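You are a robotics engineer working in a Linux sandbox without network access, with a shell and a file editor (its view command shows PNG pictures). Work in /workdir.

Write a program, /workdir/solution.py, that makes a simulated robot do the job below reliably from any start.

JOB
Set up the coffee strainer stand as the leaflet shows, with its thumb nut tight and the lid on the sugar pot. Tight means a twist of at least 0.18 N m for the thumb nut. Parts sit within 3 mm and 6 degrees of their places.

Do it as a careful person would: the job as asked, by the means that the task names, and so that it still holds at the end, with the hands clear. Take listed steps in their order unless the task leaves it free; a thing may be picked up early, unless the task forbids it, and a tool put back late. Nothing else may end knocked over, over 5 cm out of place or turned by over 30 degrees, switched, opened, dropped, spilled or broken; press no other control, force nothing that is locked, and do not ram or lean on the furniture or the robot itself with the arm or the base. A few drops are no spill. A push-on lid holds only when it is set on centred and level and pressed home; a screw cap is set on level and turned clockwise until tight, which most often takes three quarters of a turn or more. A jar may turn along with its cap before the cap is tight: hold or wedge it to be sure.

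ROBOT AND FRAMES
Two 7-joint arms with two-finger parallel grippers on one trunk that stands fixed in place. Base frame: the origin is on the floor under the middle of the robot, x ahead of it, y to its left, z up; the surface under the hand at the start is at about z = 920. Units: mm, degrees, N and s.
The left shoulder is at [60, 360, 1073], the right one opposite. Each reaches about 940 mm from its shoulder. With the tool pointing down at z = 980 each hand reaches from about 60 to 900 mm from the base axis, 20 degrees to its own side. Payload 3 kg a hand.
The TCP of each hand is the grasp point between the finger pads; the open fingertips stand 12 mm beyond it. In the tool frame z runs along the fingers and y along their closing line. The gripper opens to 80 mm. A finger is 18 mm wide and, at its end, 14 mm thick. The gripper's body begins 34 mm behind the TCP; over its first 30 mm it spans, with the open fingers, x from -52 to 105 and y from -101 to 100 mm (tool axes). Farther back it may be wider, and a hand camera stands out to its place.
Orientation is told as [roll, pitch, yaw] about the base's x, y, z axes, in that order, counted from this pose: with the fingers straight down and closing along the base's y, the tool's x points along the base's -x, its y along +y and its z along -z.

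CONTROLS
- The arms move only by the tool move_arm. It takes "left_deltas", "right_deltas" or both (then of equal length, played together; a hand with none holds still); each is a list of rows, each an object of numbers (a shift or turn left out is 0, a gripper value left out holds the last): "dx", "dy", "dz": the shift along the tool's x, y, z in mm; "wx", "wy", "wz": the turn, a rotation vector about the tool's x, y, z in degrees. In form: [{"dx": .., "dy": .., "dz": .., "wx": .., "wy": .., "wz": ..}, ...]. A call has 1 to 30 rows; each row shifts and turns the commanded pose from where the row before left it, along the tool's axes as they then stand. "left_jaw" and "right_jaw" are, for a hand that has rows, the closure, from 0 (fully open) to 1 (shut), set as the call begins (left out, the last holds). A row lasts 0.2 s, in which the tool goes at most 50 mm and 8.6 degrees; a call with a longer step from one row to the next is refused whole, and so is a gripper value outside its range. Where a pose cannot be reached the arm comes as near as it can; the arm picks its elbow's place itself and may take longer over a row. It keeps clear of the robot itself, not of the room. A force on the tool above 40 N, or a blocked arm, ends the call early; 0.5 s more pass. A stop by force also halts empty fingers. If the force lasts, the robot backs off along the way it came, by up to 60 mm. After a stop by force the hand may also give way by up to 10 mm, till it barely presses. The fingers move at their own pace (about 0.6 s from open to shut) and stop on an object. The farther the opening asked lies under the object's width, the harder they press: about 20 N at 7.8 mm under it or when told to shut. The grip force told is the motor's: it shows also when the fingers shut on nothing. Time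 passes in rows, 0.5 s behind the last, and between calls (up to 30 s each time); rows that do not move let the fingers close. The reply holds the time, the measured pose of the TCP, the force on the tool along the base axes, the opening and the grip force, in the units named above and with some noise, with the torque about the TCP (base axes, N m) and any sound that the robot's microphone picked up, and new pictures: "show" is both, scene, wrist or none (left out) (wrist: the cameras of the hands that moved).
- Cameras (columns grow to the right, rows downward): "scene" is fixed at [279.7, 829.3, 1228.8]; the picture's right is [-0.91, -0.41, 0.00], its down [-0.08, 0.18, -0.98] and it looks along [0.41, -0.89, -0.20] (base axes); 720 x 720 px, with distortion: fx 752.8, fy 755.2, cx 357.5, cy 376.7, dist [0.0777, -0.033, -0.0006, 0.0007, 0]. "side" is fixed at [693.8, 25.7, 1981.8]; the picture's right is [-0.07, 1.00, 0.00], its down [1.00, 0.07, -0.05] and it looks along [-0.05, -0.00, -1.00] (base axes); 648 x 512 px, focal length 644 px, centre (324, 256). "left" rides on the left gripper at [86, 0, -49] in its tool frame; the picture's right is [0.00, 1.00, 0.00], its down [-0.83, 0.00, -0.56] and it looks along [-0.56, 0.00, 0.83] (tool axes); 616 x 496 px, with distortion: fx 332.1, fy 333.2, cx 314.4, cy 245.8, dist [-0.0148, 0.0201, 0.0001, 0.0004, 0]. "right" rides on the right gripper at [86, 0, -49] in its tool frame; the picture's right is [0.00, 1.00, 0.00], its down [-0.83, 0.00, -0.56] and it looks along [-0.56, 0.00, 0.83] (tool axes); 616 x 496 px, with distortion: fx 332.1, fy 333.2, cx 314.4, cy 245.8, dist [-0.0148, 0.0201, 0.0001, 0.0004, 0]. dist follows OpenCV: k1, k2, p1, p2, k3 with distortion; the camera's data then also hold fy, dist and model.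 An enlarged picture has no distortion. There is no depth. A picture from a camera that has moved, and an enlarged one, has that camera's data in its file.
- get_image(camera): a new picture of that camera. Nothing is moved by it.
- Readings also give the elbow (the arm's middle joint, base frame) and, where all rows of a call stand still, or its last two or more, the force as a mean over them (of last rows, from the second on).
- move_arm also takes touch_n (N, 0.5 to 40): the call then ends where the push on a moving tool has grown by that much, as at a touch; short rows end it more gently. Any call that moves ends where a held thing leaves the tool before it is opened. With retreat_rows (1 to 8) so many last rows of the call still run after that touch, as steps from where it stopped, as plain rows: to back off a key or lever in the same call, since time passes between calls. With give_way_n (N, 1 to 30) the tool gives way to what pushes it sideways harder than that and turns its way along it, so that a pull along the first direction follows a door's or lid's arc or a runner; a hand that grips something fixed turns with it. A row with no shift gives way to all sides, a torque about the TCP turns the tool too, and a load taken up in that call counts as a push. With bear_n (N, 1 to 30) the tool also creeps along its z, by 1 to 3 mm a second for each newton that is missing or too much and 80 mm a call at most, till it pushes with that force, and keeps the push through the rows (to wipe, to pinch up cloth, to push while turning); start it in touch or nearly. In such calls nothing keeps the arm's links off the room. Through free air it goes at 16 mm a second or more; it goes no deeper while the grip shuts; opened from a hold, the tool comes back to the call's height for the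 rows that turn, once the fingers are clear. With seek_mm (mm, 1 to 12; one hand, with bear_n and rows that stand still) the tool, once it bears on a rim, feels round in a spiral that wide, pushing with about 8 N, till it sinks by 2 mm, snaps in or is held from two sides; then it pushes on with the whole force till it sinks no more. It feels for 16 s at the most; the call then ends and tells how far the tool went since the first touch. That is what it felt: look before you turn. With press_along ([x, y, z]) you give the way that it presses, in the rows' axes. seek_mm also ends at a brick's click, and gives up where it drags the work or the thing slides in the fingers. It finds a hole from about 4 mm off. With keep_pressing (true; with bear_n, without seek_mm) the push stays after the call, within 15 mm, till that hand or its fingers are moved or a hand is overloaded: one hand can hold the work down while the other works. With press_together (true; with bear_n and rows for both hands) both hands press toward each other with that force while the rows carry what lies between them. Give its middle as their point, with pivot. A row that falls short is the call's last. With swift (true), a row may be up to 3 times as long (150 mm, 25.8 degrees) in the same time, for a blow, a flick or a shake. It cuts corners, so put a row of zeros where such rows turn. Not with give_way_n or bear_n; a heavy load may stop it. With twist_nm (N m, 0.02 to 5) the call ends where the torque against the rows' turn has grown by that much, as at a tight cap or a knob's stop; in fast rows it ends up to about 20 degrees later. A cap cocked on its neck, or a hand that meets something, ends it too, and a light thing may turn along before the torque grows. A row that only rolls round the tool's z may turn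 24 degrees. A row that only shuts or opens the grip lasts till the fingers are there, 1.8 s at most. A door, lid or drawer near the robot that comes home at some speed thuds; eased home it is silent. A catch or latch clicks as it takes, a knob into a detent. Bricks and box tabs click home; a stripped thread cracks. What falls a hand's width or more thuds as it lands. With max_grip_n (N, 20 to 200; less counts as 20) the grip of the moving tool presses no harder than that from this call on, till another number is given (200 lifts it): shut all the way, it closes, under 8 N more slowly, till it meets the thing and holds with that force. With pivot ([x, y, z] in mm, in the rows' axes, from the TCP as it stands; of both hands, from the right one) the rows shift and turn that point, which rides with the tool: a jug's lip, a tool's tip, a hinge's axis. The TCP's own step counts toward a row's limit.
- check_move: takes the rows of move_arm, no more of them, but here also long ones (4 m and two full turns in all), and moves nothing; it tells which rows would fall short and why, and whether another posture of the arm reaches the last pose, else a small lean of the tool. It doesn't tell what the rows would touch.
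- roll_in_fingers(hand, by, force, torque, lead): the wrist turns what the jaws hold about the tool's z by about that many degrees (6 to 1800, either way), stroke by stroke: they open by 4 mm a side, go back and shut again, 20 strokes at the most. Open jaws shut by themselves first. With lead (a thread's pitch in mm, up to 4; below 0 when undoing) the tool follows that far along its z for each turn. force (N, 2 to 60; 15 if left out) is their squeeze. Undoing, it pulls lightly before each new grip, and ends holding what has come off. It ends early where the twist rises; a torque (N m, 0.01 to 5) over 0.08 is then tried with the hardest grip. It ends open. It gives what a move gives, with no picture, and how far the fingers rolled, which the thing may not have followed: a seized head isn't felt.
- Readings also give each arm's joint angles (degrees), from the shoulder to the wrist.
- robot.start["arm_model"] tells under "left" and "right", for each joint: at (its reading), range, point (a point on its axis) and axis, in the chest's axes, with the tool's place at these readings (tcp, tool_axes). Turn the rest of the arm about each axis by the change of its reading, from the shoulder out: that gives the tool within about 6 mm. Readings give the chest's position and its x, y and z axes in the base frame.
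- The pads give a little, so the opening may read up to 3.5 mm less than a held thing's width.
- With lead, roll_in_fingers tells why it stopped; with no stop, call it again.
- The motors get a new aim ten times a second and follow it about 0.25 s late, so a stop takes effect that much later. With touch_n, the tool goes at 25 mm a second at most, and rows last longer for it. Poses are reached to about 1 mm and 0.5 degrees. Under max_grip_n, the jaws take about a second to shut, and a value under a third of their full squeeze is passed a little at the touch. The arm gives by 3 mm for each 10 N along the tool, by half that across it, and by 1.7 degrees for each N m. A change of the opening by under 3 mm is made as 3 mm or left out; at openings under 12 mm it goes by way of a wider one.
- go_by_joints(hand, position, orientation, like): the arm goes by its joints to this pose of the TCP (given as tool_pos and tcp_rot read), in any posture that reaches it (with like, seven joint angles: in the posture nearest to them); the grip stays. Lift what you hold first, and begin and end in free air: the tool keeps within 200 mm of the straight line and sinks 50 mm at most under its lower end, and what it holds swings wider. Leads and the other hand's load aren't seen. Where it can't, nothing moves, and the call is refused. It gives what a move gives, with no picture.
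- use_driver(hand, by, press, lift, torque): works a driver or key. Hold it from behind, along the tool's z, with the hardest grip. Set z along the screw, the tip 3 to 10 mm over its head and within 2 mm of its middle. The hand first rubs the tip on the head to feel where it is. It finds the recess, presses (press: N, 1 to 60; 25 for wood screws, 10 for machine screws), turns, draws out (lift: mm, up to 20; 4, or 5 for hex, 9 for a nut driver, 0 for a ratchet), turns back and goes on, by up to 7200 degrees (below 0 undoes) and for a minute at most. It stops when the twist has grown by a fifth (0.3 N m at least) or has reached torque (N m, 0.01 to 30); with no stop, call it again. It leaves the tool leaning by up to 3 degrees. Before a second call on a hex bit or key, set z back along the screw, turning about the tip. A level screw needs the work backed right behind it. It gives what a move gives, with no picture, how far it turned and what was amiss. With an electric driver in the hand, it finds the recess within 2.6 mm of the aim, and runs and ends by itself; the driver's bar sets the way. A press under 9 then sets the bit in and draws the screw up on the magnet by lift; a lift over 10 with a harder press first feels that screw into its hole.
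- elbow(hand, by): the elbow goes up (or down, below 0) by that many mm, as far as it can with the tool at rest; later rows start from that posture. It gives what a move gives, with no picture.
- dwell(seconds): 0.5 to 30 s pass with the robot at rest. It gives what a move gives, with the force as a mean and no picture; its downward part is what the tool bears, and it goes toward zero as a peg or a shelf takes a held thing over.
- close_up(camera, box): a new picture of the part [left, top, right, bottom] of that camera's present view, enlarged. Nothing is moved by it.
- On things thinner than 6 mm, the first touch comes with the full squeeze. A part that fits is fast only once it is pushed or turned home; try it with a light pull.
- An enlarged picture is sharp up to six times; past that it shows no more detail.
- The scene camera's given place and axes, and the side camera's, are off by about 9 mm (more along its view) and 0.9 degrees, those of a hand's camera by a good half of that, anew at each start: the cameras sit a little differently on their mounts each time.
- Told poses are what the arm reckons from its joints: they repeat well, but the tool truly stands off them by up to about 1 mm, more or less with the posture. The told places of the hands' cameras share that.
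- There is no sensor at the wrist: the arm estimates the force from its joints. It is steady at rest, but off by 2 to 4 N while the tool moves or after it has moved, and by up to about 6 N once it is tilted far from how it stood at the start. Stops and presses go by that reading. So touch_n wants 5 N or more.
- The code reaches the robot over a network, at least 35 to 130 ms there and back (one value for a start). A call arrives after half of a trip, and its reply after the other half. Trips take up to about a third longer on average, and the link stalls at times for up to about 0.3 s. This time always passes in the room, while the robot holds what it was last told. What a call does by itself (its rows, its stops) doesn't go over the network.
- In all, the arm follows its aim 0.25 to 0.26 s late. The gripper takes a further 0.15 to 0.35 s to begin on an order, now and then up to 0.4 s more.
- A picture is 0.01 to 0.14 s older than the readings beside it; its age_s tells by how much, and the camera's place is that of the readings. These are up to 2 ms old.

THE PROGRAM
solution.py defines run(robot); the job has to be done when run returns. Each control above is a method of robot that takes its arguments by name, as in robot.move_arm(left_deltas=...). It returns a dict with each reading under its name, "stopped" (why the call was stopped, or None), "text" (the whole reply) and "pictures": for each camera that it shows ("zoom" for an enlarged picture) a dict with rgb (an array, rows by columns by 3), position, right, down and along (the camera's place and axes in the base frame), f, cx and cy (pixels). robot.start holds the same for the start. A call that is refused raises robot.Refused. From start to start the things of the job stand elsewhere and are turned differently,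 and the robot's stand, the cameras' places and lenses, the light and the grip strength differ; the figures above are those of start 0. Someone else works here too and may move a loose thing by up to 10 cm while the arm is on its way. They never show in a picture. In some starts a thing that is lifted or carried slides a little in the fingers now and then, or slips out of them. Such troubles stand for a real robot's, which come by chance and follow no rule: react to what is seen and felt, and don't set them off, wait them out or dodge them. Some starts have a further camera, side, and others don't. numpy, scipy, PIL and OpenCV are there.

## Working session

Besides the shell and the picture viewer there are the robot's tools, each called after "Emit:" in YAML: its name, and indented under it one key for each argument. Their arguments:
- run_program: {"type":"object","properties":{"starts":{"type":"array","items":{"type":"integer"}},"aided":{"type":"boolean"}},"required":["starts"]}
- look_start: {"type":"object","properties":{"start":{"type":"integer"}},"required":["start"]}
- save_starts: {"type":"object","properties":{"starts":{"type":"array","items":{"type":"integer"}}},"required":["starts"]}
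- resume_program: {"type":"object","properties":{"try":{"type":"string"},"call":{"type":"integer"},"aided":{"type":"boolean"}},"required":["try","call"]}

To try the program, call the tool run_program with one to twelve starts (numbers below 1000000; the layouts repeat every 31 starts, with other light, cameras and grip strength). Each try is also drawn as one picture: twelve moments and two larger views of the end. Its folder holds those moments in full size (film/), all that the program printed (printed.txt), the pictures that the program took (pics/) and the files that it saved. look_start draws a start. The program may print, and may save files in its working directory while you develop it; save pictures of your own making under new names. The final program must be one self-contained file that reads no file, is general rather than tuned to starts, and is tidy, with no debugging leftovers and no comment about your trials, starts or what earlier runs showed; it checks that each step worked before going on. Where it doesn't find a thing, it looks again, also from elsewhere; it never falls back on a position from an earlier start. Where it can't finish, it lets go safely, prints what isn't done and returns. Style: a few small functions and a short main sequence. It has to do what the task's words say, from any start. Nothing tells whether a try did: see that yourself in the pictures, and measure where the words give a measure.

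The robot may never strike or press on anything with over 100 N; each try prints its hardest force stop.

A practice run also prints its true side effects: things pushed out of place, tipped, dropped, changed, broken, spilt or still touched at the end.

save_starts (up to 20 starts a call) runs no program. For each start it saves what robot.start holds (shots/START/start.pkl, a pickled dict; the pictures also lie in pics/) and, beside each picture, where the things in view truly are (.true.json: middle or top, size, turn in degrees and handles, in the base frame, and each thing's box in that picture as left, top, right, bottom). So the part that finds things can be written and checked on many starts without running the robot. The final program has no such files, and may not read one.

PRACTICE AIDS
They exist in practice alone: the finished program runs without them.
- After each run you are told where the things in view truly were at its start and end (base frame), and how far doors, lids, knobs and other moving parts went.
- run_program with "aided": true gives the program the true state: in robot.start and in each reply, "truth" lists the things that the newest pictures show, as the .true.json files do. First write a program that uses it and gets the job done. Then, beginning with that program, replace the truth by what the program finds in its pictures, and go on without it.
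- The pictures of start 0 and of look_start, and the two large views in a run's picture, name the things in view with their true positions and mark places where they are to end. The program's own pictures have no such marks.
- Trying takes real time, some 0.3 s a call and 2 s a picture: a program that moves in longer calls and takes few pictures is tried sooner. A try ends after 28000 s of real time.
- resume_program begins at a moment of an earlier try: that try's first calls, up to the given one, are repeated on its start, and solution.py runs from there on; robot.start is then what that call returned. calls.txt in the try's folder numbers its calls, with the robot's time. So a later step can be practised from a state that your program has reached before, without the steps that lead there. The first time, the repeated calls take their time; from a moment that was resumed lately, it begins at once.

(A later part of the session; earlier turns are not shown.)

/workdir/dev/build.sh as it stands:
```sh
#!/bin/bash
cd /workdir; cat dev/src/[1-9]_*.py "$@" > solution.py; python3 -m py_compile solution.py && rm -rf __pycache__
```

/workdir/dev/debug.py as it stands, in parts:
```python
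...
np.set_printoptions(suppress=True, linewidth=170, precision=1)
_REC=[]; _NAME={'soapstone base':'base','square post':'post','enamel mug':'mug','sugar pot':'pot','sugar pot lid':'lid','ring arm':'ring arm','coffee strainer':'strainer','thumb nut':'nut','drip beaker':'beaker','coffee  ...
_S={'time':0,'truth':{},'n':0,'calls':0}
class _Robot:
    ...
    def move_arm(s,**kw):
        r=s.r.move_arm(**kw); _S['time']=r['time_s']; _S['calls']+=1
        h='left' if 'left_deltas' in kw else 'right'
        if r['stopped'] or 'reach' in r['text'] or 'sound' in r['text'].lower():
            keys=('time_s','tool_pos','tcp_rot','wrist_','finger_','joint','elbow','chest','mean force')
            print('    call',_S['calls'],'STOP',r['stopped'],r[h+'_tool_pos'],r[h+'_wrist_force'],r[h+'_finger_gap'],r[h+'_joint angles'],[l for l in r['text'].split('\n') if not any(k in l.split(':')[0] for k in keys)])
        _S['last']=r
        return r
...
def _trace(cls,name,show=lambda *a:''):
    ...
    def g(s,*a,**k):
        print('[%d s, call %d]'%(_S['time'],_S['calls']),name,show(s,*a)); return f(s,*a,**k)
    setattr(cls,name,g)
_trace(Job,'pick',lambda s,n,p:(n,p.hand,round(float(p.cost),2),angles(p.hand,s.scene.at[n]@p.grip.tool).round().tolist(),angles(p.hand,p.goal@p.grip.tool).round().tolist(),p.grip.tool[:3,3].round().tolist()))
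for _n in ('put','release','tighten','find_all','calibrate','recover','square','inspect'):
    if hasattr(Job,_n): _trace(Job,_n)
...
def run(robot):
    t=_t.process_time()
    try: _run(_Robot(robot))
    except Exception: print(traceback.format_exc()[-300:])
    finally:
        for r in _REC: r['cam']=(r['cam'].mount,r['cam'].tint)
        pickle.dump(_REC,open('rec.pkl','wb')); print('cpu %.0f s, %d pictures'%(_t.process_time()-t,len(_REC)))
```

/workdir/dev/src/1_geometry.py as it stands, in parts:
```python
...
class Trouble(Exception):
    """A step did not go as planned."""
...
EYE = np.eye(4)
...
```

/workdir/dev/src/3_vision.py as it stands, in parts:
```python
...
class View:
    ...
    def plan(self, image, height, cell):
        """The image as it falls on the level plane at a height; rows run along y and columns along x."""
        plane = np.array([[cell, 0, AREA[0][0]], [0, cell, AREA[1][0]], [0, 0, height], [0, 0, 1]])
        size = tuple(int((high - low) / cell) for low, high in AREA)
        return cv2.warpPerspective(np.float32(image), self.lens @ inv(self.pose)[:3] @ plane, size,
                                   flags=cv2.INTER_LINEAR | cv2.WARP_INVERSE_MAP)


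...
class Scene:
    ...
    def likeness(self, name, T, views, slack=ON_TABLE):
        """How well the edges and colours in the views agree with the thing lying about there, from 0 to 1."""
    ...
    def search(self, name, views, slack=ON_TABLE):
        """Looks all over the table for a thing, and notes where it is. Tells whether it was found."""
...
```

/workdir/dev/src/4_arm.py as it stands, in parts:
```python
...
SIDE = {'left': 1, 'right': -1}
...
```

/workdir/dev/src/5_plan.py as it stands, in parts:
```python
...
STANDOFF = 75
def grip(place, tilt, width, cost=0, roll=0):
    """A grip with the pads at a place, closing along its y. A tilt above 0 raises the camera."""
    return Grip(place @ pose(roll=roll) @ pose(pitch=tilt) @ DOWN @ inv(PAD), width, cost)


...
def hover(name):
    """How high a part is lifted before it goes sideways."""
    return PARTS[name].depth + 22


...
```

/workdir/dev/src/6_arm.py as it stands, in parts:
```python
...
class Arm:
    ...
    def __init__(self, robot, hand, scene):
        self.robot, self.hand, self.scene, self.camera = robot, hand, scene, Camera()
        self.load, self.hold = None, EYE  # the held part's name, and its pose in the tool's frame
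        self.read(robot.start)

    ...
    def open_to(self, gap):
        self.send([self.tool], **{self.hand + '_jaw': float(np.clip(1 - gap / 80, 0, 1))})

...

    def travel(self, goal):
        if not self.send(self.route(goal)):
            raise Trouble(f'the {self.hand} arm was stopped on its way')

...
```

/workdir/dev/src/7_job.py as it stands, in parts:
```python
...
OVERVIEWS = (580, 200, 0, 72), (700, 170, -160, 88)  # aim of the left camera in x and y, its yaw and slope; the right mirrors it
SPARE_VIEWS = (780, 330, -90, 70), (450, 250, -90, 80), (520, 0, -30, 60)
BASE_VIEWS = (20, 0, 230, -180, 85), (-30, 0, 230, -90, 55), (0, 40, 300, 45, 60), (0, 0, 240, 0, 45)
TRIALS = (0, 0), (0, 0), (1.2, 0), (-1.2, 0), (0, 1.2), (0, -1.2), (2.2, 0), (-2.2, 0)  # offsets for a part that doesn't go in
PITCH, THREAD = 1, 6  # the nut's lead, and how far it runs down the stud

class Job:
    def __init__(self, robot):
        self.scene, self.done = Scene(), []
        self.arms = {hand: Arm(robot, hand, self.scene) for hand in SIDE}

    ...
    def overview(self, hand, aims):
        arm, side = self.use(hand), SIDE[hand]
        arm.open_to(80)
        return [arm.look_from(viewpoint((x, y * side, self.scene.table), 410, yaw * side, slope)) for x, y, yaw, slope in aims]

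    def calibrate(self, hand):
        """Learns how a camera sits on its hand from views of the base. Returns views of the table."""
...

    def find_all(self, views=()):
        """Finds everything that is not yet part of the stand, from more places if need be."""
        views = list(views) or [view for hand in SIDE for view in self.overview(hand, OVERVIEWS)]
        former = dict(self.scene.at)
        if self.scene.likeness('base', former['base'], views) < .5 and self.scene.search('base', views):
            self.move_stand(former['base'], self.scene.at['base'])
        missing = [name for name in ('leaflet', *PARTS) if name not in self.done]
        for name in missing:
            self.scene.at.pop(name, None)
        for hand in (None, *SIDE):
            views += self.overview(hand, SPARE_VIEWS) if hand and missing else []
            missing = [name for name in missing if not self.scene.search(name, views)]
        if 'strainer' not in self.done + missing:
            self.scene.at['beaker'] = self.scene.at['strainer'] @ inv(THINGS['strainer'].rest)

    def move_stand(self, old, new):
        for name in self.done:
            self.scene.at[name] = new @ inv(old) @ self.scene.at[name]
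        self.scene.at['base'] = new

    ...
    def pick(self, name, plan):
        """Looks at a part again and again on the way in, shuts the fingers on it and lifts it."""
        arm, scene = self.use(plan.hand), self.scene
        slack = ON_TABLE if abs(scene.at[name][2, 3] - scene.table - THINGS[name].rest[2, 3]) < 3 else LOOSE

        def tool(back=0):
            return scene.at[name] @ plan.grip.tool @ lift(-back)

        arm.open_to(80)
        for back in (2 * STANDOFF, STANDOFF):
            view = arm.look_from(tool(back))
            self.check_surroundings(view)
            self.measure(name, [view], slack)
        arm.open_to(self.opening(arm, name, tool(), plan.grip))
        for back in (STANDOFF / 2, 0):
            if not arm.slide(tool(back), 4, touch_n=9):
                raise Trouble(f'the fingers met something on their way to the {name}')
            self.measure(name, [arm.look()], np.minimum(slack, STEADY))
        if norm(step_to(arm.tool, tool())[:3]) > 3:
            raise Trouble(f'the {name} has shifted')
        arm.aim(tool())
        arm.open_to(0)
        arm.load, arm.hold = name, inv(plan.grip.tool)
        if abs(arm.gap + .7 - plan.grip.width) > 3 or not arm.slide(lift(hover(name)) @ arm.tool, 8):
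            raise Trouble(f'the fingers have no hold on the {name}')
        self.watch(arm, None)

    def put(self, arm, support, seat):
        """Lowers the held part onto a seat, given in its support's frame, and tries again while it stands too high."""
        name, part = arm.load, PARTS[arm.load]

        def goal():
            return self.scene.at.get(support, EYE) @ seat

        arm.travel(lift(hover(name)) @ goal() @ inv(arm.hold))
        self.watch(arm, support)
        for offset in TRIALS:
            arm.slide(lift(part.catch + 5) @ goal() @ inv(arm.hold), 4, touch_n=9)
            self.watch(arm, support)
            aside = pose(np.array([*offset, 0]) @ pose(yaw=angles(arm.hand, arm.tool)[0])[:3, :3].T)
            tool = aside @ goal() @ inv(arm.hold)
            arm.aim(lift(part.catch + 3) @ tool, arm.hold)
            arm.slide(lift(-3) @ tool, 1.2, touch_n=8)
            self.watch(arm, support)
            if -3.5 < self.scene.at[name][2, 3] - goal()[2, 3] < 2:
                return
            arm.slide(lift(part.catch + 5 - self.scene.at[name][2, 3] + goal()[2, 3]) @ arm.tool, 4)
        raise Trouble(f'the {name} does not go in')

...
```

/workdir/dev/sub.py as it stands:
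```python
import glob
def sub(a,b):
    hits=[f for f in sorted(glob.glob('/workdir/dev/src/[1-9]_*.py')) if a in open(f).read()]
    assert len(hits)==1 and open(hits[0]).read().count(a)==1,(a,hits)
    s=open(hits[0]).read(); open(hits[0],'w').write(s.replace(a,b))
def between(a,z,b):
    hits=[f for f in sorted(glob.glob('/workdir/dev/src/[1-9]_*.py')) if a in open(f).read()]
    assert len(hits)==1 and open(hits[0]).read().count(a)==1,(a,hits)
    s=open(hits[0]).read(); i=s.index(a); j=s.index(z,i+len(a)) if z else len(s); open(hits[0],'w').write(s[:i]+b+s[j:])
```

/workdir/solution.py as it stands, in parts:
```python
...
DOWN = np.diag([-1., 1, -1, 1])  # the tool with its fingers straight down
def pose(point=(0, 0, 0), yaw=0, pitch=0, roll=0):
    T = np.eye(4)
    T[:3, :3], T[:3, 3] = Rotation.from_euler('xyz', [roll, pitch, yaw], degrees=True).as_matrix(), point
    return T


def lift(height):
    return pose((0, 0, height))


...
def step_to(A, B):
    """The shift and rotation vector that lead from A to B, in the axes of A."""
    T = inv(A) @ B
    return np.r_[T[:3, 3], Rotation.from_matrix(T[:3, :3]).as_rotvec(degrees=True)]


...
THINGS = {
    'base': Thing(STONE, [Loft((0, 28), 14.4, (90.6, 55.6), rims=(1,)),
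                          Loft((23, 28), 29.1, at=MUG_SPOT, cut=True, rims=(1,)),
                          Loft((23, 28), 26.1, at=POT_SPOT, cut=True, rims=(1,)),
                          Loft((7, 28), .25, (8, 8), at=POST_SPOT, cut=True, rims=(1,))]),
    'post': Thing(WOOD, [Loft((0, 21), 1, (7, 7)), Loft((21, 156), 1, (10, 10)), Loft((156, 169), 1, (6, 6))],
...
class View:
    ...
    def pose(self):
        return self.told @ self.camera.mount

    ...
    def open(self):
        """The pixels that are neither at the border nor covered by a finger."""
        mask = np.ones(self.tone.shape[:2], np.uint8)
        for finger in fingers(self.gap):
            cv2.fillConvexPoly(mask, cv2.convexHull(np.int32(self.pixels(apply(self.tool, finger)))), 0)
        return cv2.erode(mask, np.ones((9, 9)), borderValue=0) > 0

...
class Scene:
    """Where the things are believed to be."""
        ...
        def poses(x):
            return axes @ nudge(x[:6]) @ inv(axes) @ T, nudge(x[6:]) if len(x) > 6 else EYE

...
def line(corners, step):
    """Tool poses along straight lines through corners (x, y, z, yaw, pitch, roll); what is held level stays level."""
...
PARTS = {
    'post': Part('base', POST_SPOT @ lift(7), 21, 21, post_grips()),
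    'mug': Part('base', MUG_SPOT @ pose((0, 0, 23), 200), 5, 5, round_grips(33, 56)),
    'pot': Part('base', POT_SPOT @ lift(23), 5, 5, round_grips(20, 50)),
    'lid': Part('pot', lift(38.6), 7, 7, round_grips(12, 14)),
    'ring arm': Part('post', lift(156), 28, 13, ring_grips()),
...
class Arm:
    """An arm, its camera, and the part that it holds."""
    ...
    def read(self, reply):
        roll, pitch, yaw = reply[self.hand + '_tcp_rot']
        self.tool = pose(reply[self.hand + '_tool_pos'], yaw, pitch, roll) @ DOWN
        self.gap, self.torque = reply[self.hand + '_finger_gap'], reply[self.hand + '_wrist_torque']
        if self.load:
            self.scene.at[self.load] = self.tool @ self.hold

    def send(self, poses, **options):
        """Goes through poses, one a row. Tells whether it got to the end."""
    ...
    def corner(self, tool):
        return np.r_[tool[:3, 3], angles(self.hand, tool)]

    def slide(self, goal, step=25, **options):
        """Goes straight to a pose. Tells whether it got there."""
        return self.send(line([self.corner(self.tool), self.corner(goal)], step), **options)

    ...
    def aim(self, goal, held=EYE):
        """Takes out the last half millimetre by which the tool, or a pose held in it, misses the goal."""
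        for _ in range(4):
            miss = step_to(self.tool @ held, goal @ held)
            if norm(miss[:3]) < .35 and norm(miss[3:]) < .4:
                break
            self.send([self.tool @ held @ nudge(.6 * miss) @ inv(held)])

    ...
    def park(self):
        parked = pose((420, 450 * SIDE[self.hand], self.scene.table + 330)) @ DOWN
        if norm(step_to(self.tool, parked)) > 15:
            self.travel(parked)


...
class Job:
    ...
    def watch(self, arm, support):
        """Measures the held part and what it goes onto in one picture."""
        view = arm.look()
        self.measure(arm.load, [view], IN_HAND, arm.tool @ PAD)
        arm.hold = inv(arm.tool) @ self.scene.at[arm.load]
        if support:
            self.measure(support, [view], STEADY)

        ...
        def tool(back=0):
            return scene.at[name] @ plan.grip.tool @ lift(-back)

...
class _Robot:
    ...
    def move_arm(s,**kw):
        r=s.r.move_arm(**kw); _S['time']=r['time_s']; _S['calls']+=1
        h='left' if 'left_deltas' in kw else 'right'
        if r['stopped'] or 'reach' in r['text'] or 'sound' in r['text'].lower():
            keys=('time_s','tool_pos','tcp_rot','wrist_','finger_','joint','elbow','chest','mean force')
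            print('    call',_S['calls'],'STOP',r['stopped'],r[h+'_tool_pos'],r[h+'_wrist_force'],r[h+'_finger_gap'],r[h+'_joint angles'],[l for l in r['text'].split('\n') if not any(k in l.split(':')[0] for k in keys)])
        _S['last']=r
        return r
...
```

Emit:
run_program:
  starts: [33]
  aided: true

```text
start 33: the program ran to its end; ended at 167 s after 105 calls; force stops 0; side effects: none; picture: runs/020_start33/film.png
truly, at the start (base frame, mm): soapstone base middle [720.0, 8.0, 934.0], turned -92.0 degrees; square post middle [564.0, 52.0, 931.0], turned 93.0 degrees; enamel mug middle [519.0, 322.0, 949.0], turned -152.0 degrees; sugar pot middle [501.0, 144.0, 943.0], turned -111.0 degrees; sugar pot lid middle [441.0, -76.0, 934.0], turned 130.0 degrees; ring arm middle [684.0, 249.0, 927.0], turned 170.0 degrees; coffee strainer middle [678.0, -220.0, 970.0], turned -61.0 degrees; thumb nut middle [498.0, 35.0, 928.0], turned 153.0 degrees; drip beaker middle [661.0, -189.0, 955.0], turned -101.0 degrees
truly, at the end (base frame, mm): soapstone base middle [720.0, 8.0, 934.0], turned -92.0 degrees; square post middle [768.0, 47.0, 1019.0], turned -92.0 degrees; enamel mug middle [562.0, 402.0, 943.0], turned 124.0 degrees; sugar pot middle [501.0, 144.0, 943.0], turned -111.0 degrees; sugar pot lid middle [441.0, -76.0, 934.0], turned 130.0 degrees; ring arm middle [684.0, 249.0, 927.0], turned 170.0 degrees; coffee strainer middle [678.0, -220.0, 970.0], turned -61.0 degrees; thumb nut middle [498.0, 35.0, 928.0], turned 153.0 degrees
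): the force on the tool changed by as much as was asked; the commanded pose now lies on the row's line, as far along as the tool got"]
    v23 post     [1.0] at [768.3  46.  948.8] moved [ 0.2  0.2 -0.3  0.1 -0.  -0. ] err [ 0.2 -1.   0.8] tilt 2
    v23 base     [0.85] at [719.9   9.1 920.8] moved [ 0.2  0.3  0.   0.   0.  -0. ] err [-0.1  1.1  0.8] tilt 0
    v24 post     [0.98] at [768.7  47.2 953.8] moved [-0.3 -0.1  0.3  0.1 -0.  -0. ] err [ 0.6 -0.9  0.8] tilt 2
    v24 base     [0.9] at [719.6   8.7 920.8] moved [-0.3 -0.4 -0.   0.   0.  -0. ] err [-0.4  0.7  0.8] tilt 0
    aim 4 [-0.8  0.4 -0.2] q [2.0, 38.9, 14.0, 77.6, 59.5, 65.4, -107.0]
    v25 post     [0.94] at [768.1  47.6 928.4] moved [ 0.3 -0.1 -0.4 -0.1 -0.1 -0. ] err [ 0.2 -1.1  0.4] tilt 2
    v25 base     [0.81] at [719.9   8.8 920.7] moved [ 0.2  0.1 -0.1 -0.  -0.   0. ] err [-0.1  0.8  0.7] tilt 0
[140 s, call 83] release 
    v26 post     [0.9] at [767.7  48.  928.3] moved [-0.4  0.4 -0.1  1.5  0.2 -0.1] err [ 0.  -1.   1.3] tilt 0
[145 s, call 87] pick ('mug', 'left', 0.09, [-32.0, 15.0, -0.0], [-132.0, 15.0, -0.0], [-1.0, 1.0, 50.0])
    v27 mug      [0.79] at [528.5 327.2 920.1] moved [ 0.4 -0.1  0.1 -0.  -0.   0.6] err [-0.2 -0.1  0.1] tilt 0
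    v28 mug      [0.8] at [529.1 327.2 920.2] moved [ 0.6  0.   0.1 -0.  -0.  -0.2] err [ 0.4 -0.1  0.2] tilt 0
    v29 mug      [0.79] at [528.9 327.4 920.2] moved [-0.2  0.2 -0.  -0.  -0.   0. ] err [0.3 0.2 0.2] tilt 0
    v30 mug      [0.74, 0.76, 0.73] at [529.  327.4 920.5] moved [ 0.1 -0.   0.3 -0.   0.   0. ] err [0.3 0.1 0.5] tilt 0
    aim 4 [-0.1  0.1  0.2] q [6.1, 2.0, 0.2, 129.8, -7.5, 62.3, -21.0]
    v31 mug      [0.67, 0.66, 0.65] at [529.3 326.3 947.3] moved [ 0.2 -1.1 -0.3 -0.4 -0.5  0.1] err [0.5 0.1 0.2] tilt 0
[164 s, call 104] put 
    call 105 STOP stopped in row 5 (left hand): the held thing left the tool; the commanded pose is now the measured one [544.2, 278.7, 1020.3] [0.0, -0.4, -0.1] 0.0 [9.3, 0.0, 3.6, 124.6, -10.5, 67.3, -34.6] ['stopped in row 5 (left hand): the held thing left the tool; the commanded pose is now the measured one']
  !! [166 s, call 105] the left arm was stopped on its way
, line 854, in put
    arm.travel(lift(hover(name)) @ goal() @ inv(arm.hold))
    ~~~~~~~~~~^^^^^^^^^^^^^^^^^^^^^^^^^^^^^^^^^^^^^^^^^^^^
  File "solution.py", line 701, in travel
    raise Trouble(f'the {self.hand} arm was stopped on its way')
<run_path>.Trouble: the left arm was stopped on its way

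cpu 35 s, 32 pictures
```

```bash
cd /workdir; sed -n '4,/v23/p' runs/020_start33/printed.txt | cut -c1-260 | sed 's/  */ /g'; ls runs/020_start33/film; rm -f dev/m.png; python3 - <<'E'
import cv2
im=cv2.imread('runs/020_start33/film.png'); cv2.imwrite('dev/m.png',im[400:])
E
```

```text
[53 s, call 28] pick ('post', 'left', 0.49, [-87.0, 30.0, -0.0], [-92.0, -60.0, 0.0], [-7.0, 0.0, 106.0])
 v12 post [0.8] at [558.5 143.2 931.2] moved [ 0.1 -0.4 -0. 0. -0. 0.1] err [-0.2 -0.6 0.2] tilt 90
 v13 post [0.84] at [558.8 142.8 931. ] moved [ 0.3 -0.5 -0.2 0. -0. 0. ] err [ 0.1 -1.1 -0. ] tilt 90
 v14 post [0.89] at [558.7 143.1 930.9] moved [-0.1 0.4 -0. 0. -0. 0.1] err [ 0.1 -0.7 -0.1] tilt 90
 v15 post [0.98] at [558.9 142.1 932.4] moved [ 0.3 -1. 1.5 -0. -0. 0. ] err [ 0.4 -1.7 1.4] tilt 90
 aim 4 [ 0.1 0.6 -0.4] q [41.2, 28.9, -2.5, 96.9, -21.0, 76.2, -38.5]
 v16 post [1.0] at [558.4 141.9 976.2] moved [-1.2 -0.7 1.2 0.3 -0. 0.2] err [-0.4 -0.9 2.1] tilt 90
[103 s, call 46] put 
 v17 post [1.0] at [766. 46.8 969.2] moved [ 0.5 -1.1 -1.5 0.9 0.2 -0.1] err [-0.1 -1.1 1.2] tilt 0
 v17 base [0.96] at [719.8 8.7 920.7] moved [ 1.9 -0.3 -0.2 0. 0. 0.2] err [-0.2 0.7 0.7] tilt 0
 v18 post [1.0] at [768.8 46.8 954.3] moved [ 0. 0.7 0.5 0.4 0. -0. ] err [ 0.5 -0.5 1.3] tilt 1
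 v18 base [0.9] at [720. 8.8 920.9] moved [ 0.3 0.1 0.1 -0. 0. 0.1] err [0. 0.8 0.9] tilt 0
 aim 4 [ 1. -1. 0.1] q [2.7, 38.9, 13.5, 77.4, 59.6, 65.1, -107.5]
 call 55 STOP stopped in row 9 (left hand): the force on the tool changed by as much as was asked; the commanded pose now lies on the row's line, as far along as the tool got [769.0, 55.7, 1055.4] [0.0, -0.6, 1.5] 21.6 [2.6, 39.1, 13.7, 77.5, 59.7, 65.0, -1
 v19 post [0.98] at [769.3 46.1 948.8] moved [-0.3 -0.3 -0.4 -0.2 0. -0. ] err [ 0.7 -0.1 0.8] tilt 2
 v19 base [0.85] at [719.8 8.8 920.7] moved [-0.2 0. -0.2 -0. 0. -0. ] err [-0.1 0.8 0.7] tilt 0
 v20 post [1.0] at [768.9 47.1 954.1] moved [-0. 0.1 0.3 0.2 -0. -0. ] err [ 0.6 -1.1 1.1] tilt 1
 v20 base [0.92] at [719.8 8.9 920.8] moved [-0. 0. 0.2 0. 0. 0. ] err [-0.2 0.9 0.8] tilt 0
 aim 4 [0.2 0.8 0.1] q [2.6, 38.8, 13.5, 77.4, 59.2, 65.2, -107.1]
 call 64 STOP stopped in row 9 (left hand): the force on the tool changed by as much as was asked; the commanded pose now lies on the row's line, as far along as the tool got [768.6, 56.3, 1054.1] [-0.2, -0.6, 1.7] 21.6 [2.6, 39.1, 13.6, 77.5, 59.2, 65.0, -
 v21 post [1.0] at [768.1 47.8 947.4] moved [-0.3 0. -0.3 0.1 0. 0. ] err [-0.1 -0.7 1.4] tilt 1
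 v21 base [0.84] at [719.5 8.9 920.7] moved [-0.3 0. -0.2 -0. 0. -0.1] err [-0.5 0.9 0.7] tilt 0
 v22 post [0.98] at [767.6 47. 953.9] moved [ 0.3 -0.1 0.2 0.1 -0.1 -0. ] err [-0.1 -1.2 0.9] tilt 1
 v22 base [0.86] at [719.7 8.8 920.8] moved [ 0.2 -0.1 0.2 -0. 0. 0.1] err [-0.3 0.8 0.8] tilt 0
 aim 4 [-0.2 -0.7 0.2] q [2.4, 38.8, 13.9, 77.7, 59.6, 64.9, -107.1]
 call 73 STOP stopped in row 8 (left hand): the force on the tool changed by as much as was asked; the commanded pose now lies on the row's line, as far along as the tool got [768.6, 55.3, 1055.5] [0.6, -1.8, 3.0] 21.6 [2.3, 39.4, 14.0, 77.2, 59.3, 65.3, -1
 v23 post [1.0] at [768.3 46. 948.8] moved [ 0.2 0.2 -0.3 0.1 -0. -0. ] err [ 0.2 -1. 0.8] tilt 2
00_0s.png
01_19s.png
02_26s.png
03_38s.png
04_53s.png
05_91s.png
06_98s.png
07_110s.png
08_123s.png
09_141s.png
10_150s.png
11_167s.png
```

View /workdir/dev/m.png

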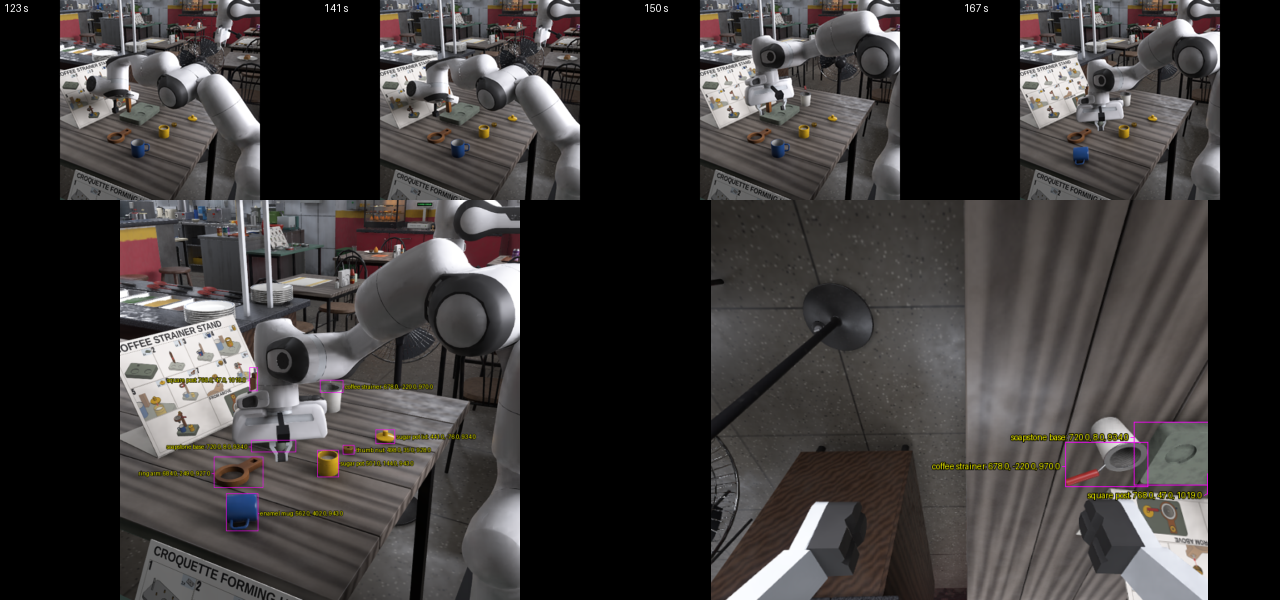

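```bash
cd /workdir; cat > dev/x_servo.py <<'E'

np.set_printoptions(suppress=True, linewidth=170, precision=2)
def run(robot):
    s=Scene(); arm=Arm(robot,'left',s); o=Arm(robot,'right',s); o.park()
    cmd=[arm.tool]
    def go(poses,**kw):
        rows=[dict(zip(('dx','dy','dz','wx','wy','wz'),step_to(a,b).tolist())) for a,b in zip([cmd[0],*poses],poses)]
        r=robot.move_arm(left_deltas=rows,**kw); arm.read(r); cmd[0]=poses[-1]
    def err(T,h): return (arm.tool@h)[:3,3]-(T@h)[:3,3]
    for T,below in ((pose((768,55,1075),-92,-55)@DOWN,104),(pose((760,50,1120),-100,20)@DOWN,10)):
        h=inv(T)@pose(T[:3,3]-(0,0,below))
        P=line([arm.corner(arm.tool),arm.corner(lift(20)@T)],40)
        for i in range(0,len(P),30): go(P[i:i+30])
        print('arrive',err(cmd[0],h))
        go([cmd[0]]*5); print('rest',err(cmd[0],h))
        for k in range(6):
            go([lift(-2)@cmd[0]]); print(' down',err(cmd[0],h),end='')
        print()
        for d in ((1,0,0),(0,1,0)):
            out=[]
            for sg in [1]*7+[-1]*12+[1]*5:
                go([pose(np.array(d)*.4*sg)@cmd[0]]); out.append(err(cmd[0],h)@d)
            print(d,np.array(out))
        for rep in range(3):
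            G=pose((rep*2-2,1.5*rep,0))@T
            go([pose((np.cos(k*1.7)*a,np.sin(k*1.7)*a,np.cos(k*2.3)*a))@G for k,a in enumerate(np.linspace(2.5,0,14))]); print('dither',err(G,h),end='')
            go([lift(-k)@G for k in (1,2,3)]); print(' then down',err(cmd[0],h))
E
cat dev/src/[1-6]_*.py dev/x_servo.py > solution.py
```

```text
(no output)
```

Emit:
run_program:
  starts: [33]
  aided: true

```text
start 33: the program ran to its end; ended at 121 s after 125 calls; force stops 0; side effects: none; picture: runs/021_start33/film.png
truly, at the start (base frame, mm): soapstone base middle [720.0, 8.0, 934.0], turned -92.0 degrees; square post middle [564.0, 52.0, 931.0], turned 93.0 degrees; enamel mug middle [519.0, 322.0, 949.0], turned -152.0 degrees; sugar pot middle [501.0, 144.0, 943.0], turned -111.0 degrees; sugar pot lid middle [441.0, -76.0, 934.0], turned 130.0 degrees; ring arm middle [684.0, 249.0, 927.0], turned 170.0 degrees; coffee strainer middle [678.0, -220.0, 970.0], turned -61.0 degrees; thumb nut middle [498.0, 35.0, 928.0], turned 153.0 degrees; drip beaker middle [661.0, -189.0, 955.0], turned -101.0 degrees
truly, at the end (base frame, mm): soapstone base middle [720.0, 8.0, 934.0], turned -92.0 degrees; square post middle [564.0, 52.0, 931.0], turned 93.0 degrees; enamel mug middle [519.0, 322.0, 949.0], turned -152.0 degrees; sugar pot middle [501.0, 144.0, 943.0], turned -111.0 degrees; sugar pot lid middle [441.0, -76.0, 934.0], turned 130.0 degrees; ring arm middle [684.0, 249.0, 927.0], turned 170.0 degrees; coffee strainer middle [678.0, -220.0, 970.0], turned -61.0 degrees; thumb nut middle [498.0, 35.0, 928.0], turned 153.0 degrees; coffee stand leaflet middle [966.0, 62.0, 1053.0], turned -100.0 degrees; drip beaker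 middle [661.0, -189.0, 955.0], turned -101.0 degrees
arrive [0.9  0.31 0.5 ]
rest [0.81 0.21 0.8 ]
 down [0.8  0.21 0.6 ] down [0.8  0.01 0.3 ] down [0.8  0.01 0.2 ] down [ 1.2  -0.09  0.1 ] down [0.91 0.01 1.2 ] down [1.2  0.11 0.8 ]
(1, 0, 0) [0.91 0.51 0.6  0.31 0.4  0.9  0.61 1.01 1.41 1.11 1.31 0.61 0.81 1.21 0.51 1.01 1.31 0.71 0.91 0.4  0.11 0.9  0.61 0.21]
(0, 1, 0) [ 0.11 -0.39  0.41 -0.09 -0.49  0.71  0.21  0.61 -0.49 -0.09  0.31  0.71  0.31  0.81  0.71  0.01  0.51  0.91  0.31 -0.09  0.41 -0.09 -0.49  0.21]
dither [0.41 0.81 0.9 ] then down [0.6  0.91 1.1 ]
dither [0.61 0.41 1.  ] then down [0.4  0.31 0.3 ]
dither [0.71 0.51 0.9 ] then down [0.6  0.51 0.2 ]
arrive [  2.02  -0.62 -20.44]
rest [  2.02  -0.44 -20.74]
 down [  1.7   -0.72 -20.94] down [  1.62  -2.04 -20.34] down [  2.32  -3.04 -20.24] down [  1.12  -3.64 -20.34] down [  1.62  -4.44 -20.04] down [  1.12  -5.64 -20.04]
(1, 0, 0) [1.52 1.02 0.62 1.62 1.12 1.72 1.32 1.72 1.2  1.92 1.62 1.22 1.62 1.22 1.72 2.22 1.22 1.42 1.82 1.42 1.02 2.02 1.52 1.12]
(0, 1, 0) [-5.94 -5.04 -5.54 -5.94 -5.14 -5.54 -5.24 -5.54 -5.14 -4.74 -5.44 -4.94 -5.64 -4.34 -5.74 -5.24 -4.84 -5.44 -4.94 -5.34 -5.74 -5.24 -5.74 -6.14]
dither [  0.82  -8.34 -19.14] then down [  1.32  -9.44 -18.34]
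dither [  0.42  -8.14 -19.64] then down [  0.62  -9.14 -19.64]
dither [  0.42  -7.94 -20.34] then down [ -0.18  -9.44 -19.64]
```

```bash
cd /workdir; cat > dev/x_ins.py <<'E'

import pickle
np.set_printoptions(suppress=True, linewidth=170, precision=1)
def run(robot):
    R=pickle.load(open('/workdir/runs/020_start33/rec.pkl','rb')); r=R[17]
    job=Job(robot); job.scene.at=dict(r['at']); arm=job.arms['left']; arm.camera.mount,arm.camera.tint=r['cam']
    arm.load='post'; arm.hold=inv(r['tool'])@r['at']['post']; arm.read(robot.start); s=job.scene
    seat=min((PARTS['post'].seat@t for t in THINGS['post'].turns),key=lambda S:norm(step_to(s.at['base']@S,s.at['post'])[3:]))
    def goal(): return s.at['base']@seat
    job.watch(arm,'base')
    for mode in 'ABC':
      for off in ((0,0),(.8,0),(-.8,0),(0,.8),(0,-.8),(1.5,0),(0,1.5),(-1.1,-1.1)):
        arm.slide(lift(25)@goal()@inv(arm.hold),4); job.watch(arm,'base')
        tool=pose((*off,0))@goal()@inv(arm.hold)
        arm.aim(lift(23)@tool,arm.hold); e0=(s.at['post'][:3,3]-goal()[:3,3])
        if mode=='A': arm.slide(lift(15)@tool,1.2,touch_n=8)
        if mode=='B':
            P=[pose((r*np.cos(k*1.1),r*np.sin(k*1.1),22-.12*k))@tool for k,r in enumerate(np.r_[np.linspace(.2,1.8,25)])]
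            if arm.send(P+[lift(z)@tool for z in (18.5,18,17,16,15)],touch_n=8): pass
        if mode=='C':
            d=(arm.tool[:3,:3].T@np.array([0,0,-1.])).tolist()
            rr=robot.move_arm(left_deltas=[{}]*2,bear_n=6,seek_mm=3,press_along=d); arm.read(rr); print('   ',str(rr['stopped'])[:150])
        h=arm.hold; job.watch(arm,'base'); e=s.at['post'][:3,3]-goal()[:3,3]
        print(mode,off,'before',e0,'after',e,'IN' if e[2]<18 else '--','slip',step_to(h,arm.hold))
E
cat dev/src/[1-7]_*.py dev/x_ins.py > solution.py
```

```text
(no output)
```

Emit:
resume_program:
  try: "020_start33"
  call: 47

```text
start 33: the program ran to its end; ended at 344 s after 185 calls; force stops 0; side effects: mq post is still touched; picture: runs/022_start33/film.png
truly, at the start (base frame, mm): soapstone base middle [720.0, 8.0, 934.0], turned -92.0 degrees; square post middle [564.0, 52.0, 931.0], turned 93.0 degrees; enamel mug middle [519.0, 322.0, 949.0], turned -152.0 degrees; sugar pot middle [501.0, 144.0, 943.0], turned -111.0 degrees; sugar pot lid middle [441.0, -76.0, 934.0], turned 130.0 degrees; ring arm middle [684.0, 249.0, 927.0], turned 170.0 degrees; coffee strainer middle [678.0, -220.0, 970.0], turned -61.0 degrees; thumb nut middle [498.0, 35.0, 928.0], turned 153.0 degrees; drip beaker middle [661.0, -189.0, 955.0], turned -101.0 degrees
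truly, at the end (base frame, mm): soapstone base middle [720.0, 8.0, 934.0], turned -92.0 degrees; square post middle [769.0, 48.0, 1019.0], turned -92.0 degrees; enamel mug middle [519.0, 322.0, 949.0], turned -152.0 degrees; sugar pot middle [501.0, 144.0, 943.0], turned -111.0 degrees; sugar pot lid middle [441.0, -76.0, 934.0], turned 130.0 degrees; ring arm middle [684.0, 249.0, 927.0], turned 170.0 degrees; coffee strainer middle [678.0, -220.0, 970.0], turned -61.0 degrees; thumb nut middle [498.0, 35.0, 928.0], turned 153.0 degrees; coffee stand leaflet middle [966.0, 62.0, 1053.0], turned -100.0 degrees; drip beaker middle [661.0, -189.0, 955.0], turned -101.0 degrees
 -0.3 -0.   0.  -0.1  0. ]
B (0, 0) before [-0.4  0.6 23.3] after [-0.2  0.3 14.3] IN slip [-0.3  0.5  0.2  0.1  0.  -0. ]
B (0.8, 0) before [ 0.6  0.2 23.2] after [ 0.2  0.8 15.2] IN slip [ 0.  -0.4  0.  -0.1  0.1  0. ]
B (-0.8, 0) before [-0.8 -0.6 22.4] after [-0.2  0.5 15.2] IN slip [ 0.1  0.1 -0.1 -0.  -0.1  0. ]
B (0, 0.8) before [ 0.1  1.1 23.1] after [-0.2  0.4 14.1] IN slip [-0.2  0.3  0.3  0.1 -0.  -0. ]
B (0, -0.8) before [-0.3 -1.3 22.8] after [ 0.3  0.1 19.7] -- slip [ 0.1 -0.3 -0.3 -0.1 -0.2  0. ]
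B (1.5, 0) before [ 0.6 -0.5 22.9] after [ 0.3  0.5 15.1] IN slip [ 0.   0.2 -0.2  0.   0.1 -0. ]
B (0, 1.5) before [-0.6  1.3 22.5] after [ 0.1  0.6 15.4] IN slip [-0.2 -0.2  0.3 -0.  -0.   0. ]
B (-1.1, -1.1) before [-0.6 -0.6 23.7] after [-1.2 -1.8 21.1] -- slip [ 0.2  0.3 -0.1  0.1 -0.2 -0. ]
    stopped in row 2 (left hand): it sank and bears again, or is held from two sides; the commanded pose is now the measured one
C (0, 0) before [ 0.1 -0.8 22.5] after [0.  0.3 4.2] IN slip [-0.5 -0.2 -0.   0.1  0.1  0. ]
    stopped in row 2 (left hand): it sank and bears again, or is held from two sides; the commanded pose is now the measured one
C (0.8, 0) before [ 0.7 -0.6 23.2] after [0.1 0.5 0.4] IN slip [ 0.3  0.2 -0.2  0.1  0.   0. ]
    stopped in row 2 (left hand): it sank and bears again, or is held from two sides; the commanded pose is now the measured one
C (-0.8, 0) before [-0.9  0.1 23.2] after [-0.   0.3  0.5] IN slip [ 0.2  0.4 -0.2 -0.  -0.3  0. ]
    stopped in row 2 (left hand): it sank and bears again, or is held from two sides; the commanded pose is now the measured one
C (0, 0.8) before [-0.6  1.2 22.6] after [-0.1 -0.1  2.1] IN slip [ 0.7 -0.4 -0.2 -0.  -0.4  0. ]
    stopped in row 2 (left hand): it sank and bears again, or is held from two sides; the commanded pose is now the measured one
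C (0, -0.8) before [-0.3 -1.3 23.5] after [-0.   0.4  6.8] IN slip [-0.5 -0.4  0.2 -0.1  0.1  0. ]
    stopped in row 2 (left hand): it sank and bears again, or is held from two sides; the commanded pose is now the measured one
C (1.5, 0) before [ 1.3 -0.  23.1] after [0.1 0.4 0.5] IN slip [ 0.1 -0.  -0.3  0.  -0.1  0. ]
    None
C (0, 1.5) before [ 0.3  1.6 23.2] after [0.1 0.8 0.1] IN slip [-3.6  0.5 -0.1  0.1  1.9 -0. ]
    stopped in row 2 (left hand): it sank and bears again, or is held from two sides; the commanded pose is now the measured one
C (-1.1, -1.1) before [-1.2 -1.3 23. ] after [0.1 0.3 0.4] IN slip [-0.6 -0.  -0.  -0.1  0.2 -0. ]
```

```bash
cd /workdir; head -8 runs/022_start33/printed.txt | cut -c1-140; grep -c . runs/022_start33/calls.txt; sed -n '160,185p' runs/022_start33/calls.txt | tr '\n' ';'
```

```text
A (0, 0) before [-0.7  0.1 23.5] after [ 0.3  0.8 15.2] IN slip [-0.3  0.1 -0.1 -0.   0.2 -0. ]
A (0.8, 0) before [ 0.8  0.3 23.1] after [ 0.4 -0.1 20. ] -- slip [ 0.7  0.2  0.3  0.1 -0.4 -0. ]
A (-0.8, 0) before [-0.4 -1.  22.8] after [-1.1 -1.  21.1] -- slip [ 0.1  0.   0.5  0.   0.1 -0. ]
A (0, 0.8) before [ 0.1  0.7 22.6] after [ 0.2  1.1 15.9] IN slip [-0.2  0.   0.2  0.   0.1  0. ]
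A (0, -0.8) before [ 0.4 -0.1 23.2] after [-0.2  0.6 19.3] -- slip [ 0.1 -0.1 -0.  -0.  -0.   0. ]
A (1.5, 0) before [ 1.3  0.1 23.4] after [ 0.8 -0.2 20.5] -- slip [-0.1 -0.4 -0.3 -0.   0.1 -0. ]
A (0, 1.5) before [-0.   1.  23.9] after [-0.2  0.7 14.2] IN slip [ 0.9 -0.1 -0.   0.  -0.4 -0. ]
A (-1.1, -1.1) before [-0.7 -1.6 23.6] after [-1.2 -1.1 21.2] -- slip [ 0.4 -0.3 -0.   0.  -0.1  0. ]
232
160 226.6 s move_arm;161 227.3 s move_arm;162 228.1 s move_arm;163 228.8 s move_arm;164 235.4 s move_arm;165 235.4 s get_image;166 236.7 s move_arm;167 236.7 s get_image;168 237.6 s move_arm;169 238.3 s move_arm;170 239.1 s move_arm;171 239.8 s move_arm;172 246.2 s move_arm;173 246.4 s get_image;174 247.4 s move_arm;175 247.5 s get_image;176 248.3 s move_arm;177 249.1 s move_arm;178 249.8 s move_arm;179 250.6 s move_arm;180 259.7 s move_arm;181 259.7 s get_image;182 261.6 s move_arm;183 261.6 s get_image;184 262.5 s move_arm;185 263.3 s move_arm;
```

```bash
cd /workdir; PYTHONPATH=dev python3 - <<'E'
from sub import *
sub("""    def travel(self, goal):""","""    def feel_in(self):
        \"\"\"Presses the held part down lightly and feels round with it till it sinks.\"\"\"
        down = (-self.tool[2, :3]).tolist()
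        self.read(self.robot.move_arm(**{self.hand + '_deltas': [{}, {}]}, bear_n=6, seek_mm=3, press_along=down))

    def travel(self, goal):""")
sub("""TRIALS = (0, 0), (0, 0), (1.2, 0), (-1.2, 0), (0, 1.2), (0, -1.2), (2.2, 0), (-2.2, 0)  # offsets for a part that doesn't go in
""","")
between("        for offset in TRIALS:","            self.watch(arm, support)\n            if -3.5","""        for trial in range(5):
            arm.slide(lift(part.catch + 5) @ goal() @ inv(arm.hold), 4, touch_n=9)
            self.watch(arm, support)
            tool = goal() @ inv(arm.hold)
            arm.aim(lift(part.catch + 3) @ tool, arm.hold)
            if trial:
                arm.feel_in()
            arm.slide(lift(tool[2, 3] - arm.tool[2, 3] - 3) @ arm.tool, 1.2, touch_n=8)
""")
sub("""        arm.load, arm.hold = name, inv(plan.grip.tool)
""","""        arm.load, arm.hold, arm.origin = name, inv(plan.grip.tool), arm.tool
""")
sub("""        self.load, self.hold = None, EYE  # the held part's name, and its pose in the tool's frame
""","""        self.load, self.hold, self.origin = None, EYE, EYE  # the part's name, its pose in the tool's frame, and where the tool took it
""")
between("    def find_all(self, views=()):","    def move_stand",'''    def survey(self):
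        self.find_all([view for hand in SIDE for view in self.calibrate(hand)])

    def find_all(self, views=()):
        """Finds everything that is not yet part of the stand, from more places if need be."""
        scene, former = self.scene, self.scene.at['base']
        views = list(views) or [view for hand in SIDE for view in self.overview(hand, OVERVIEWS)]
        if scene.likeness('base', former, views) < .5 and scene.search('base', views):
            self.move_stand(former, scene.at['base'])
        missing = [name for name in ('leaflet', *PARTS) if name not in self.done and
                   (name not in scene.at or scene.likeness(name, scene.at[name], views) < .5)]
        for name in missing:
            scene.at.pop(name, None)
        for hand in (None, *SIDE):
            views += self.overview(hand, SPARE_VIEWS) if hand and missing else []
            missing = [name for name in missing if not scene.search(name, views)]
        if 'strainer' not in self.done + missing:
            scene.at['beaker'] = scene.at['strainer'] @ inv(THINGS['strainer'].rest)

''')
between("def run(robot):",None,'''    # ---- the whole

    def let_go(self, arm):
        """Puts back what a hand still holds, and takes the hand away."""
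        if arm.load and arm.gap > 4:
            arm.slide(lift(hover(arm.load)) @ arm.tool, 8)
            arm.travel(lift(hover(arm.load)) @ arm.origin)
            arm.slide(lift(-2) @ arm.origin, 2, touch_n=8)
        elif arm.load:
            del self.scene.at[arm.load]
        arm.load = None
        if arm.gap < 75:
            arm.open_to(arm.gap + 10)
            arm.slide(arm.tool @ lift(-STANDOFF), 10)

    def attempt(self, step, *details):
        """Does a step; after any trouble it clears the hands, looks at everything again and starts the step anew."""
        for tried in range(6):
            try:
                for arm in self.arms.values() if tried else ():
                    self.let_go(arm)
                if tried and step != self.survey:
                    self.find_all()
                return step(*details)
            except (Trouble, self.refused) as trouble:
                print(f'Trouble: {trouble}.')
        raise Trouble('too many attempts')


def run(robot):
    job = Job(robot)
    try:
        job.attempt(job.survey)
        for name in PARTS:
            if name not in job.done:
                job.attempt(job.bring, name)
                if name == 'nut':
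                    job.attempt(job.tighten)
                job.done.append(name)
    except Trouble:
        print('Not done:', ', '.join(name for name in PARTS if name not in job.done))
    for arm in job.arms.values():
        job.let_go(arm)
        arm.park()
''')
sub("self.scene, self.done = Scene(), []","self.scene, self.done, self.refused = Scene(), [], robot.Refused")
s=open('/workdir/dev/src/7_job.py').read().replace("N m.')\n\n\n    # ----","N m.')\n\n    # ----"); open('/workdir/dev/src/7_job.py','w').write(s)
E
python3 - <<'E'
s=open('/workdir/dev/debug.py').read()
s=s.replace("""        print('[%d s, call %d]'%(_S['time'],_S['calls']),name,show(s,*a)); return f(s,*a,**k)""",
"""        print('[%d s, call %d]'%(_S['time'],_S['calls']),name,show(s,*a))
        _STATE[_S['calls']]=_STATE.get(_S['calls']) or dict(at=dict(s.scene.at),done=list(s.done),arms={h:(a.camera.mount,a.camera.tint,a.load,a.hold,a.origin) for h,a in s.arms.items()})
        return f(s,*a,**k)""")
s=s.replace("_REC=[];","_REC=[]; _STATE={}; _RESUME=None;")
s=s.replace("'recover','square','inspect')","'let_go','square','inspect')")
s=s.replace("pickle.dump(_REC,","pickle.dump(_STATE,open('state.pkl','wb')); pickle.dump(_REC,")
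s=s.replace("""    t=_t.process_time()
""","""    t=_t.process_time()
    if _RESUME:
        import glob
        def survey(job):
            st=pickle.load(open(glob.glob('/workdir/runs/%s*/state.pkl'%_RESUME[0])[0],'rb'))[_RESUME[1]]; _S['calls']=_RESUME[1]
            job.scene.at=st['at']; job.done=st['done']
            for h,a in job.arms.items(): a.camera.mount,a.camera.tint,a.load,a.hold,a.origin=st['arms'][h]
            _RESUME[2](job)
        Job.survey=survey
""")
s=s.replace("""if r['stopped'] or 'reach' in r['text'] or 'sound' in r['text'].lower():""","""if r['stopped'] or 'reach' in r['text'] or 'sound' in r['text'].lower() or 'heard' in r['text']:""")
s=s.replace("""print('    call',_S['calls'],'STOP',r['stopped'],r[h+'_tool_pos'],r[h+'_wrist_force'],r[h+'_finger_gap'],r[h+'_joint angles'],[l for l in r['text'].split('\\n') if not any(k in l.split(':')[0] for k in keys)])""",
"""print('    call',_S['calls'],'STOP',[l.split('; the commanded')[0].replace('the force on the tool changed by as much as was asked','touch')[:200] for l in r['text'].split('\\n') if not any(k in l.split(':')[0] for k in keys)],r[h+'_tool_pos'],r[h+'_wrist_force'],r[h+'_finger_gap'])""")
open('/workdir/dev/debug.py','w').write(s)
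E
cat > dev/log.sh <<'E'
#!/bin/bash
# log.sh run [from-pattern] [to-pattern]
sed -n "/${2:-.}/,${3:+/$3/}${3:-\$}p" /workdir/runs/$1*/printed.txt 2>/dev/null || true
E
cat > dev/log.sh <<'E'
#!/bin/bash
f=$(ls -d /workdir/runs/$1*|head -1)/printed.txt
if [ -n "$3" ]; then sed -n "/$2/,/$3/p" $f; else sed -n "/${2:-.}/,\$p" $f; fi | sed 's/  */ /g; s/\[ /[/g; s/ \]/]/g; s/-0\. /0 /g; s/\. / /g' | cut -c1-220
E
chmod +x dev/log.sh; dev/build.sh dev/debug.py
```

```text
(no output)
```

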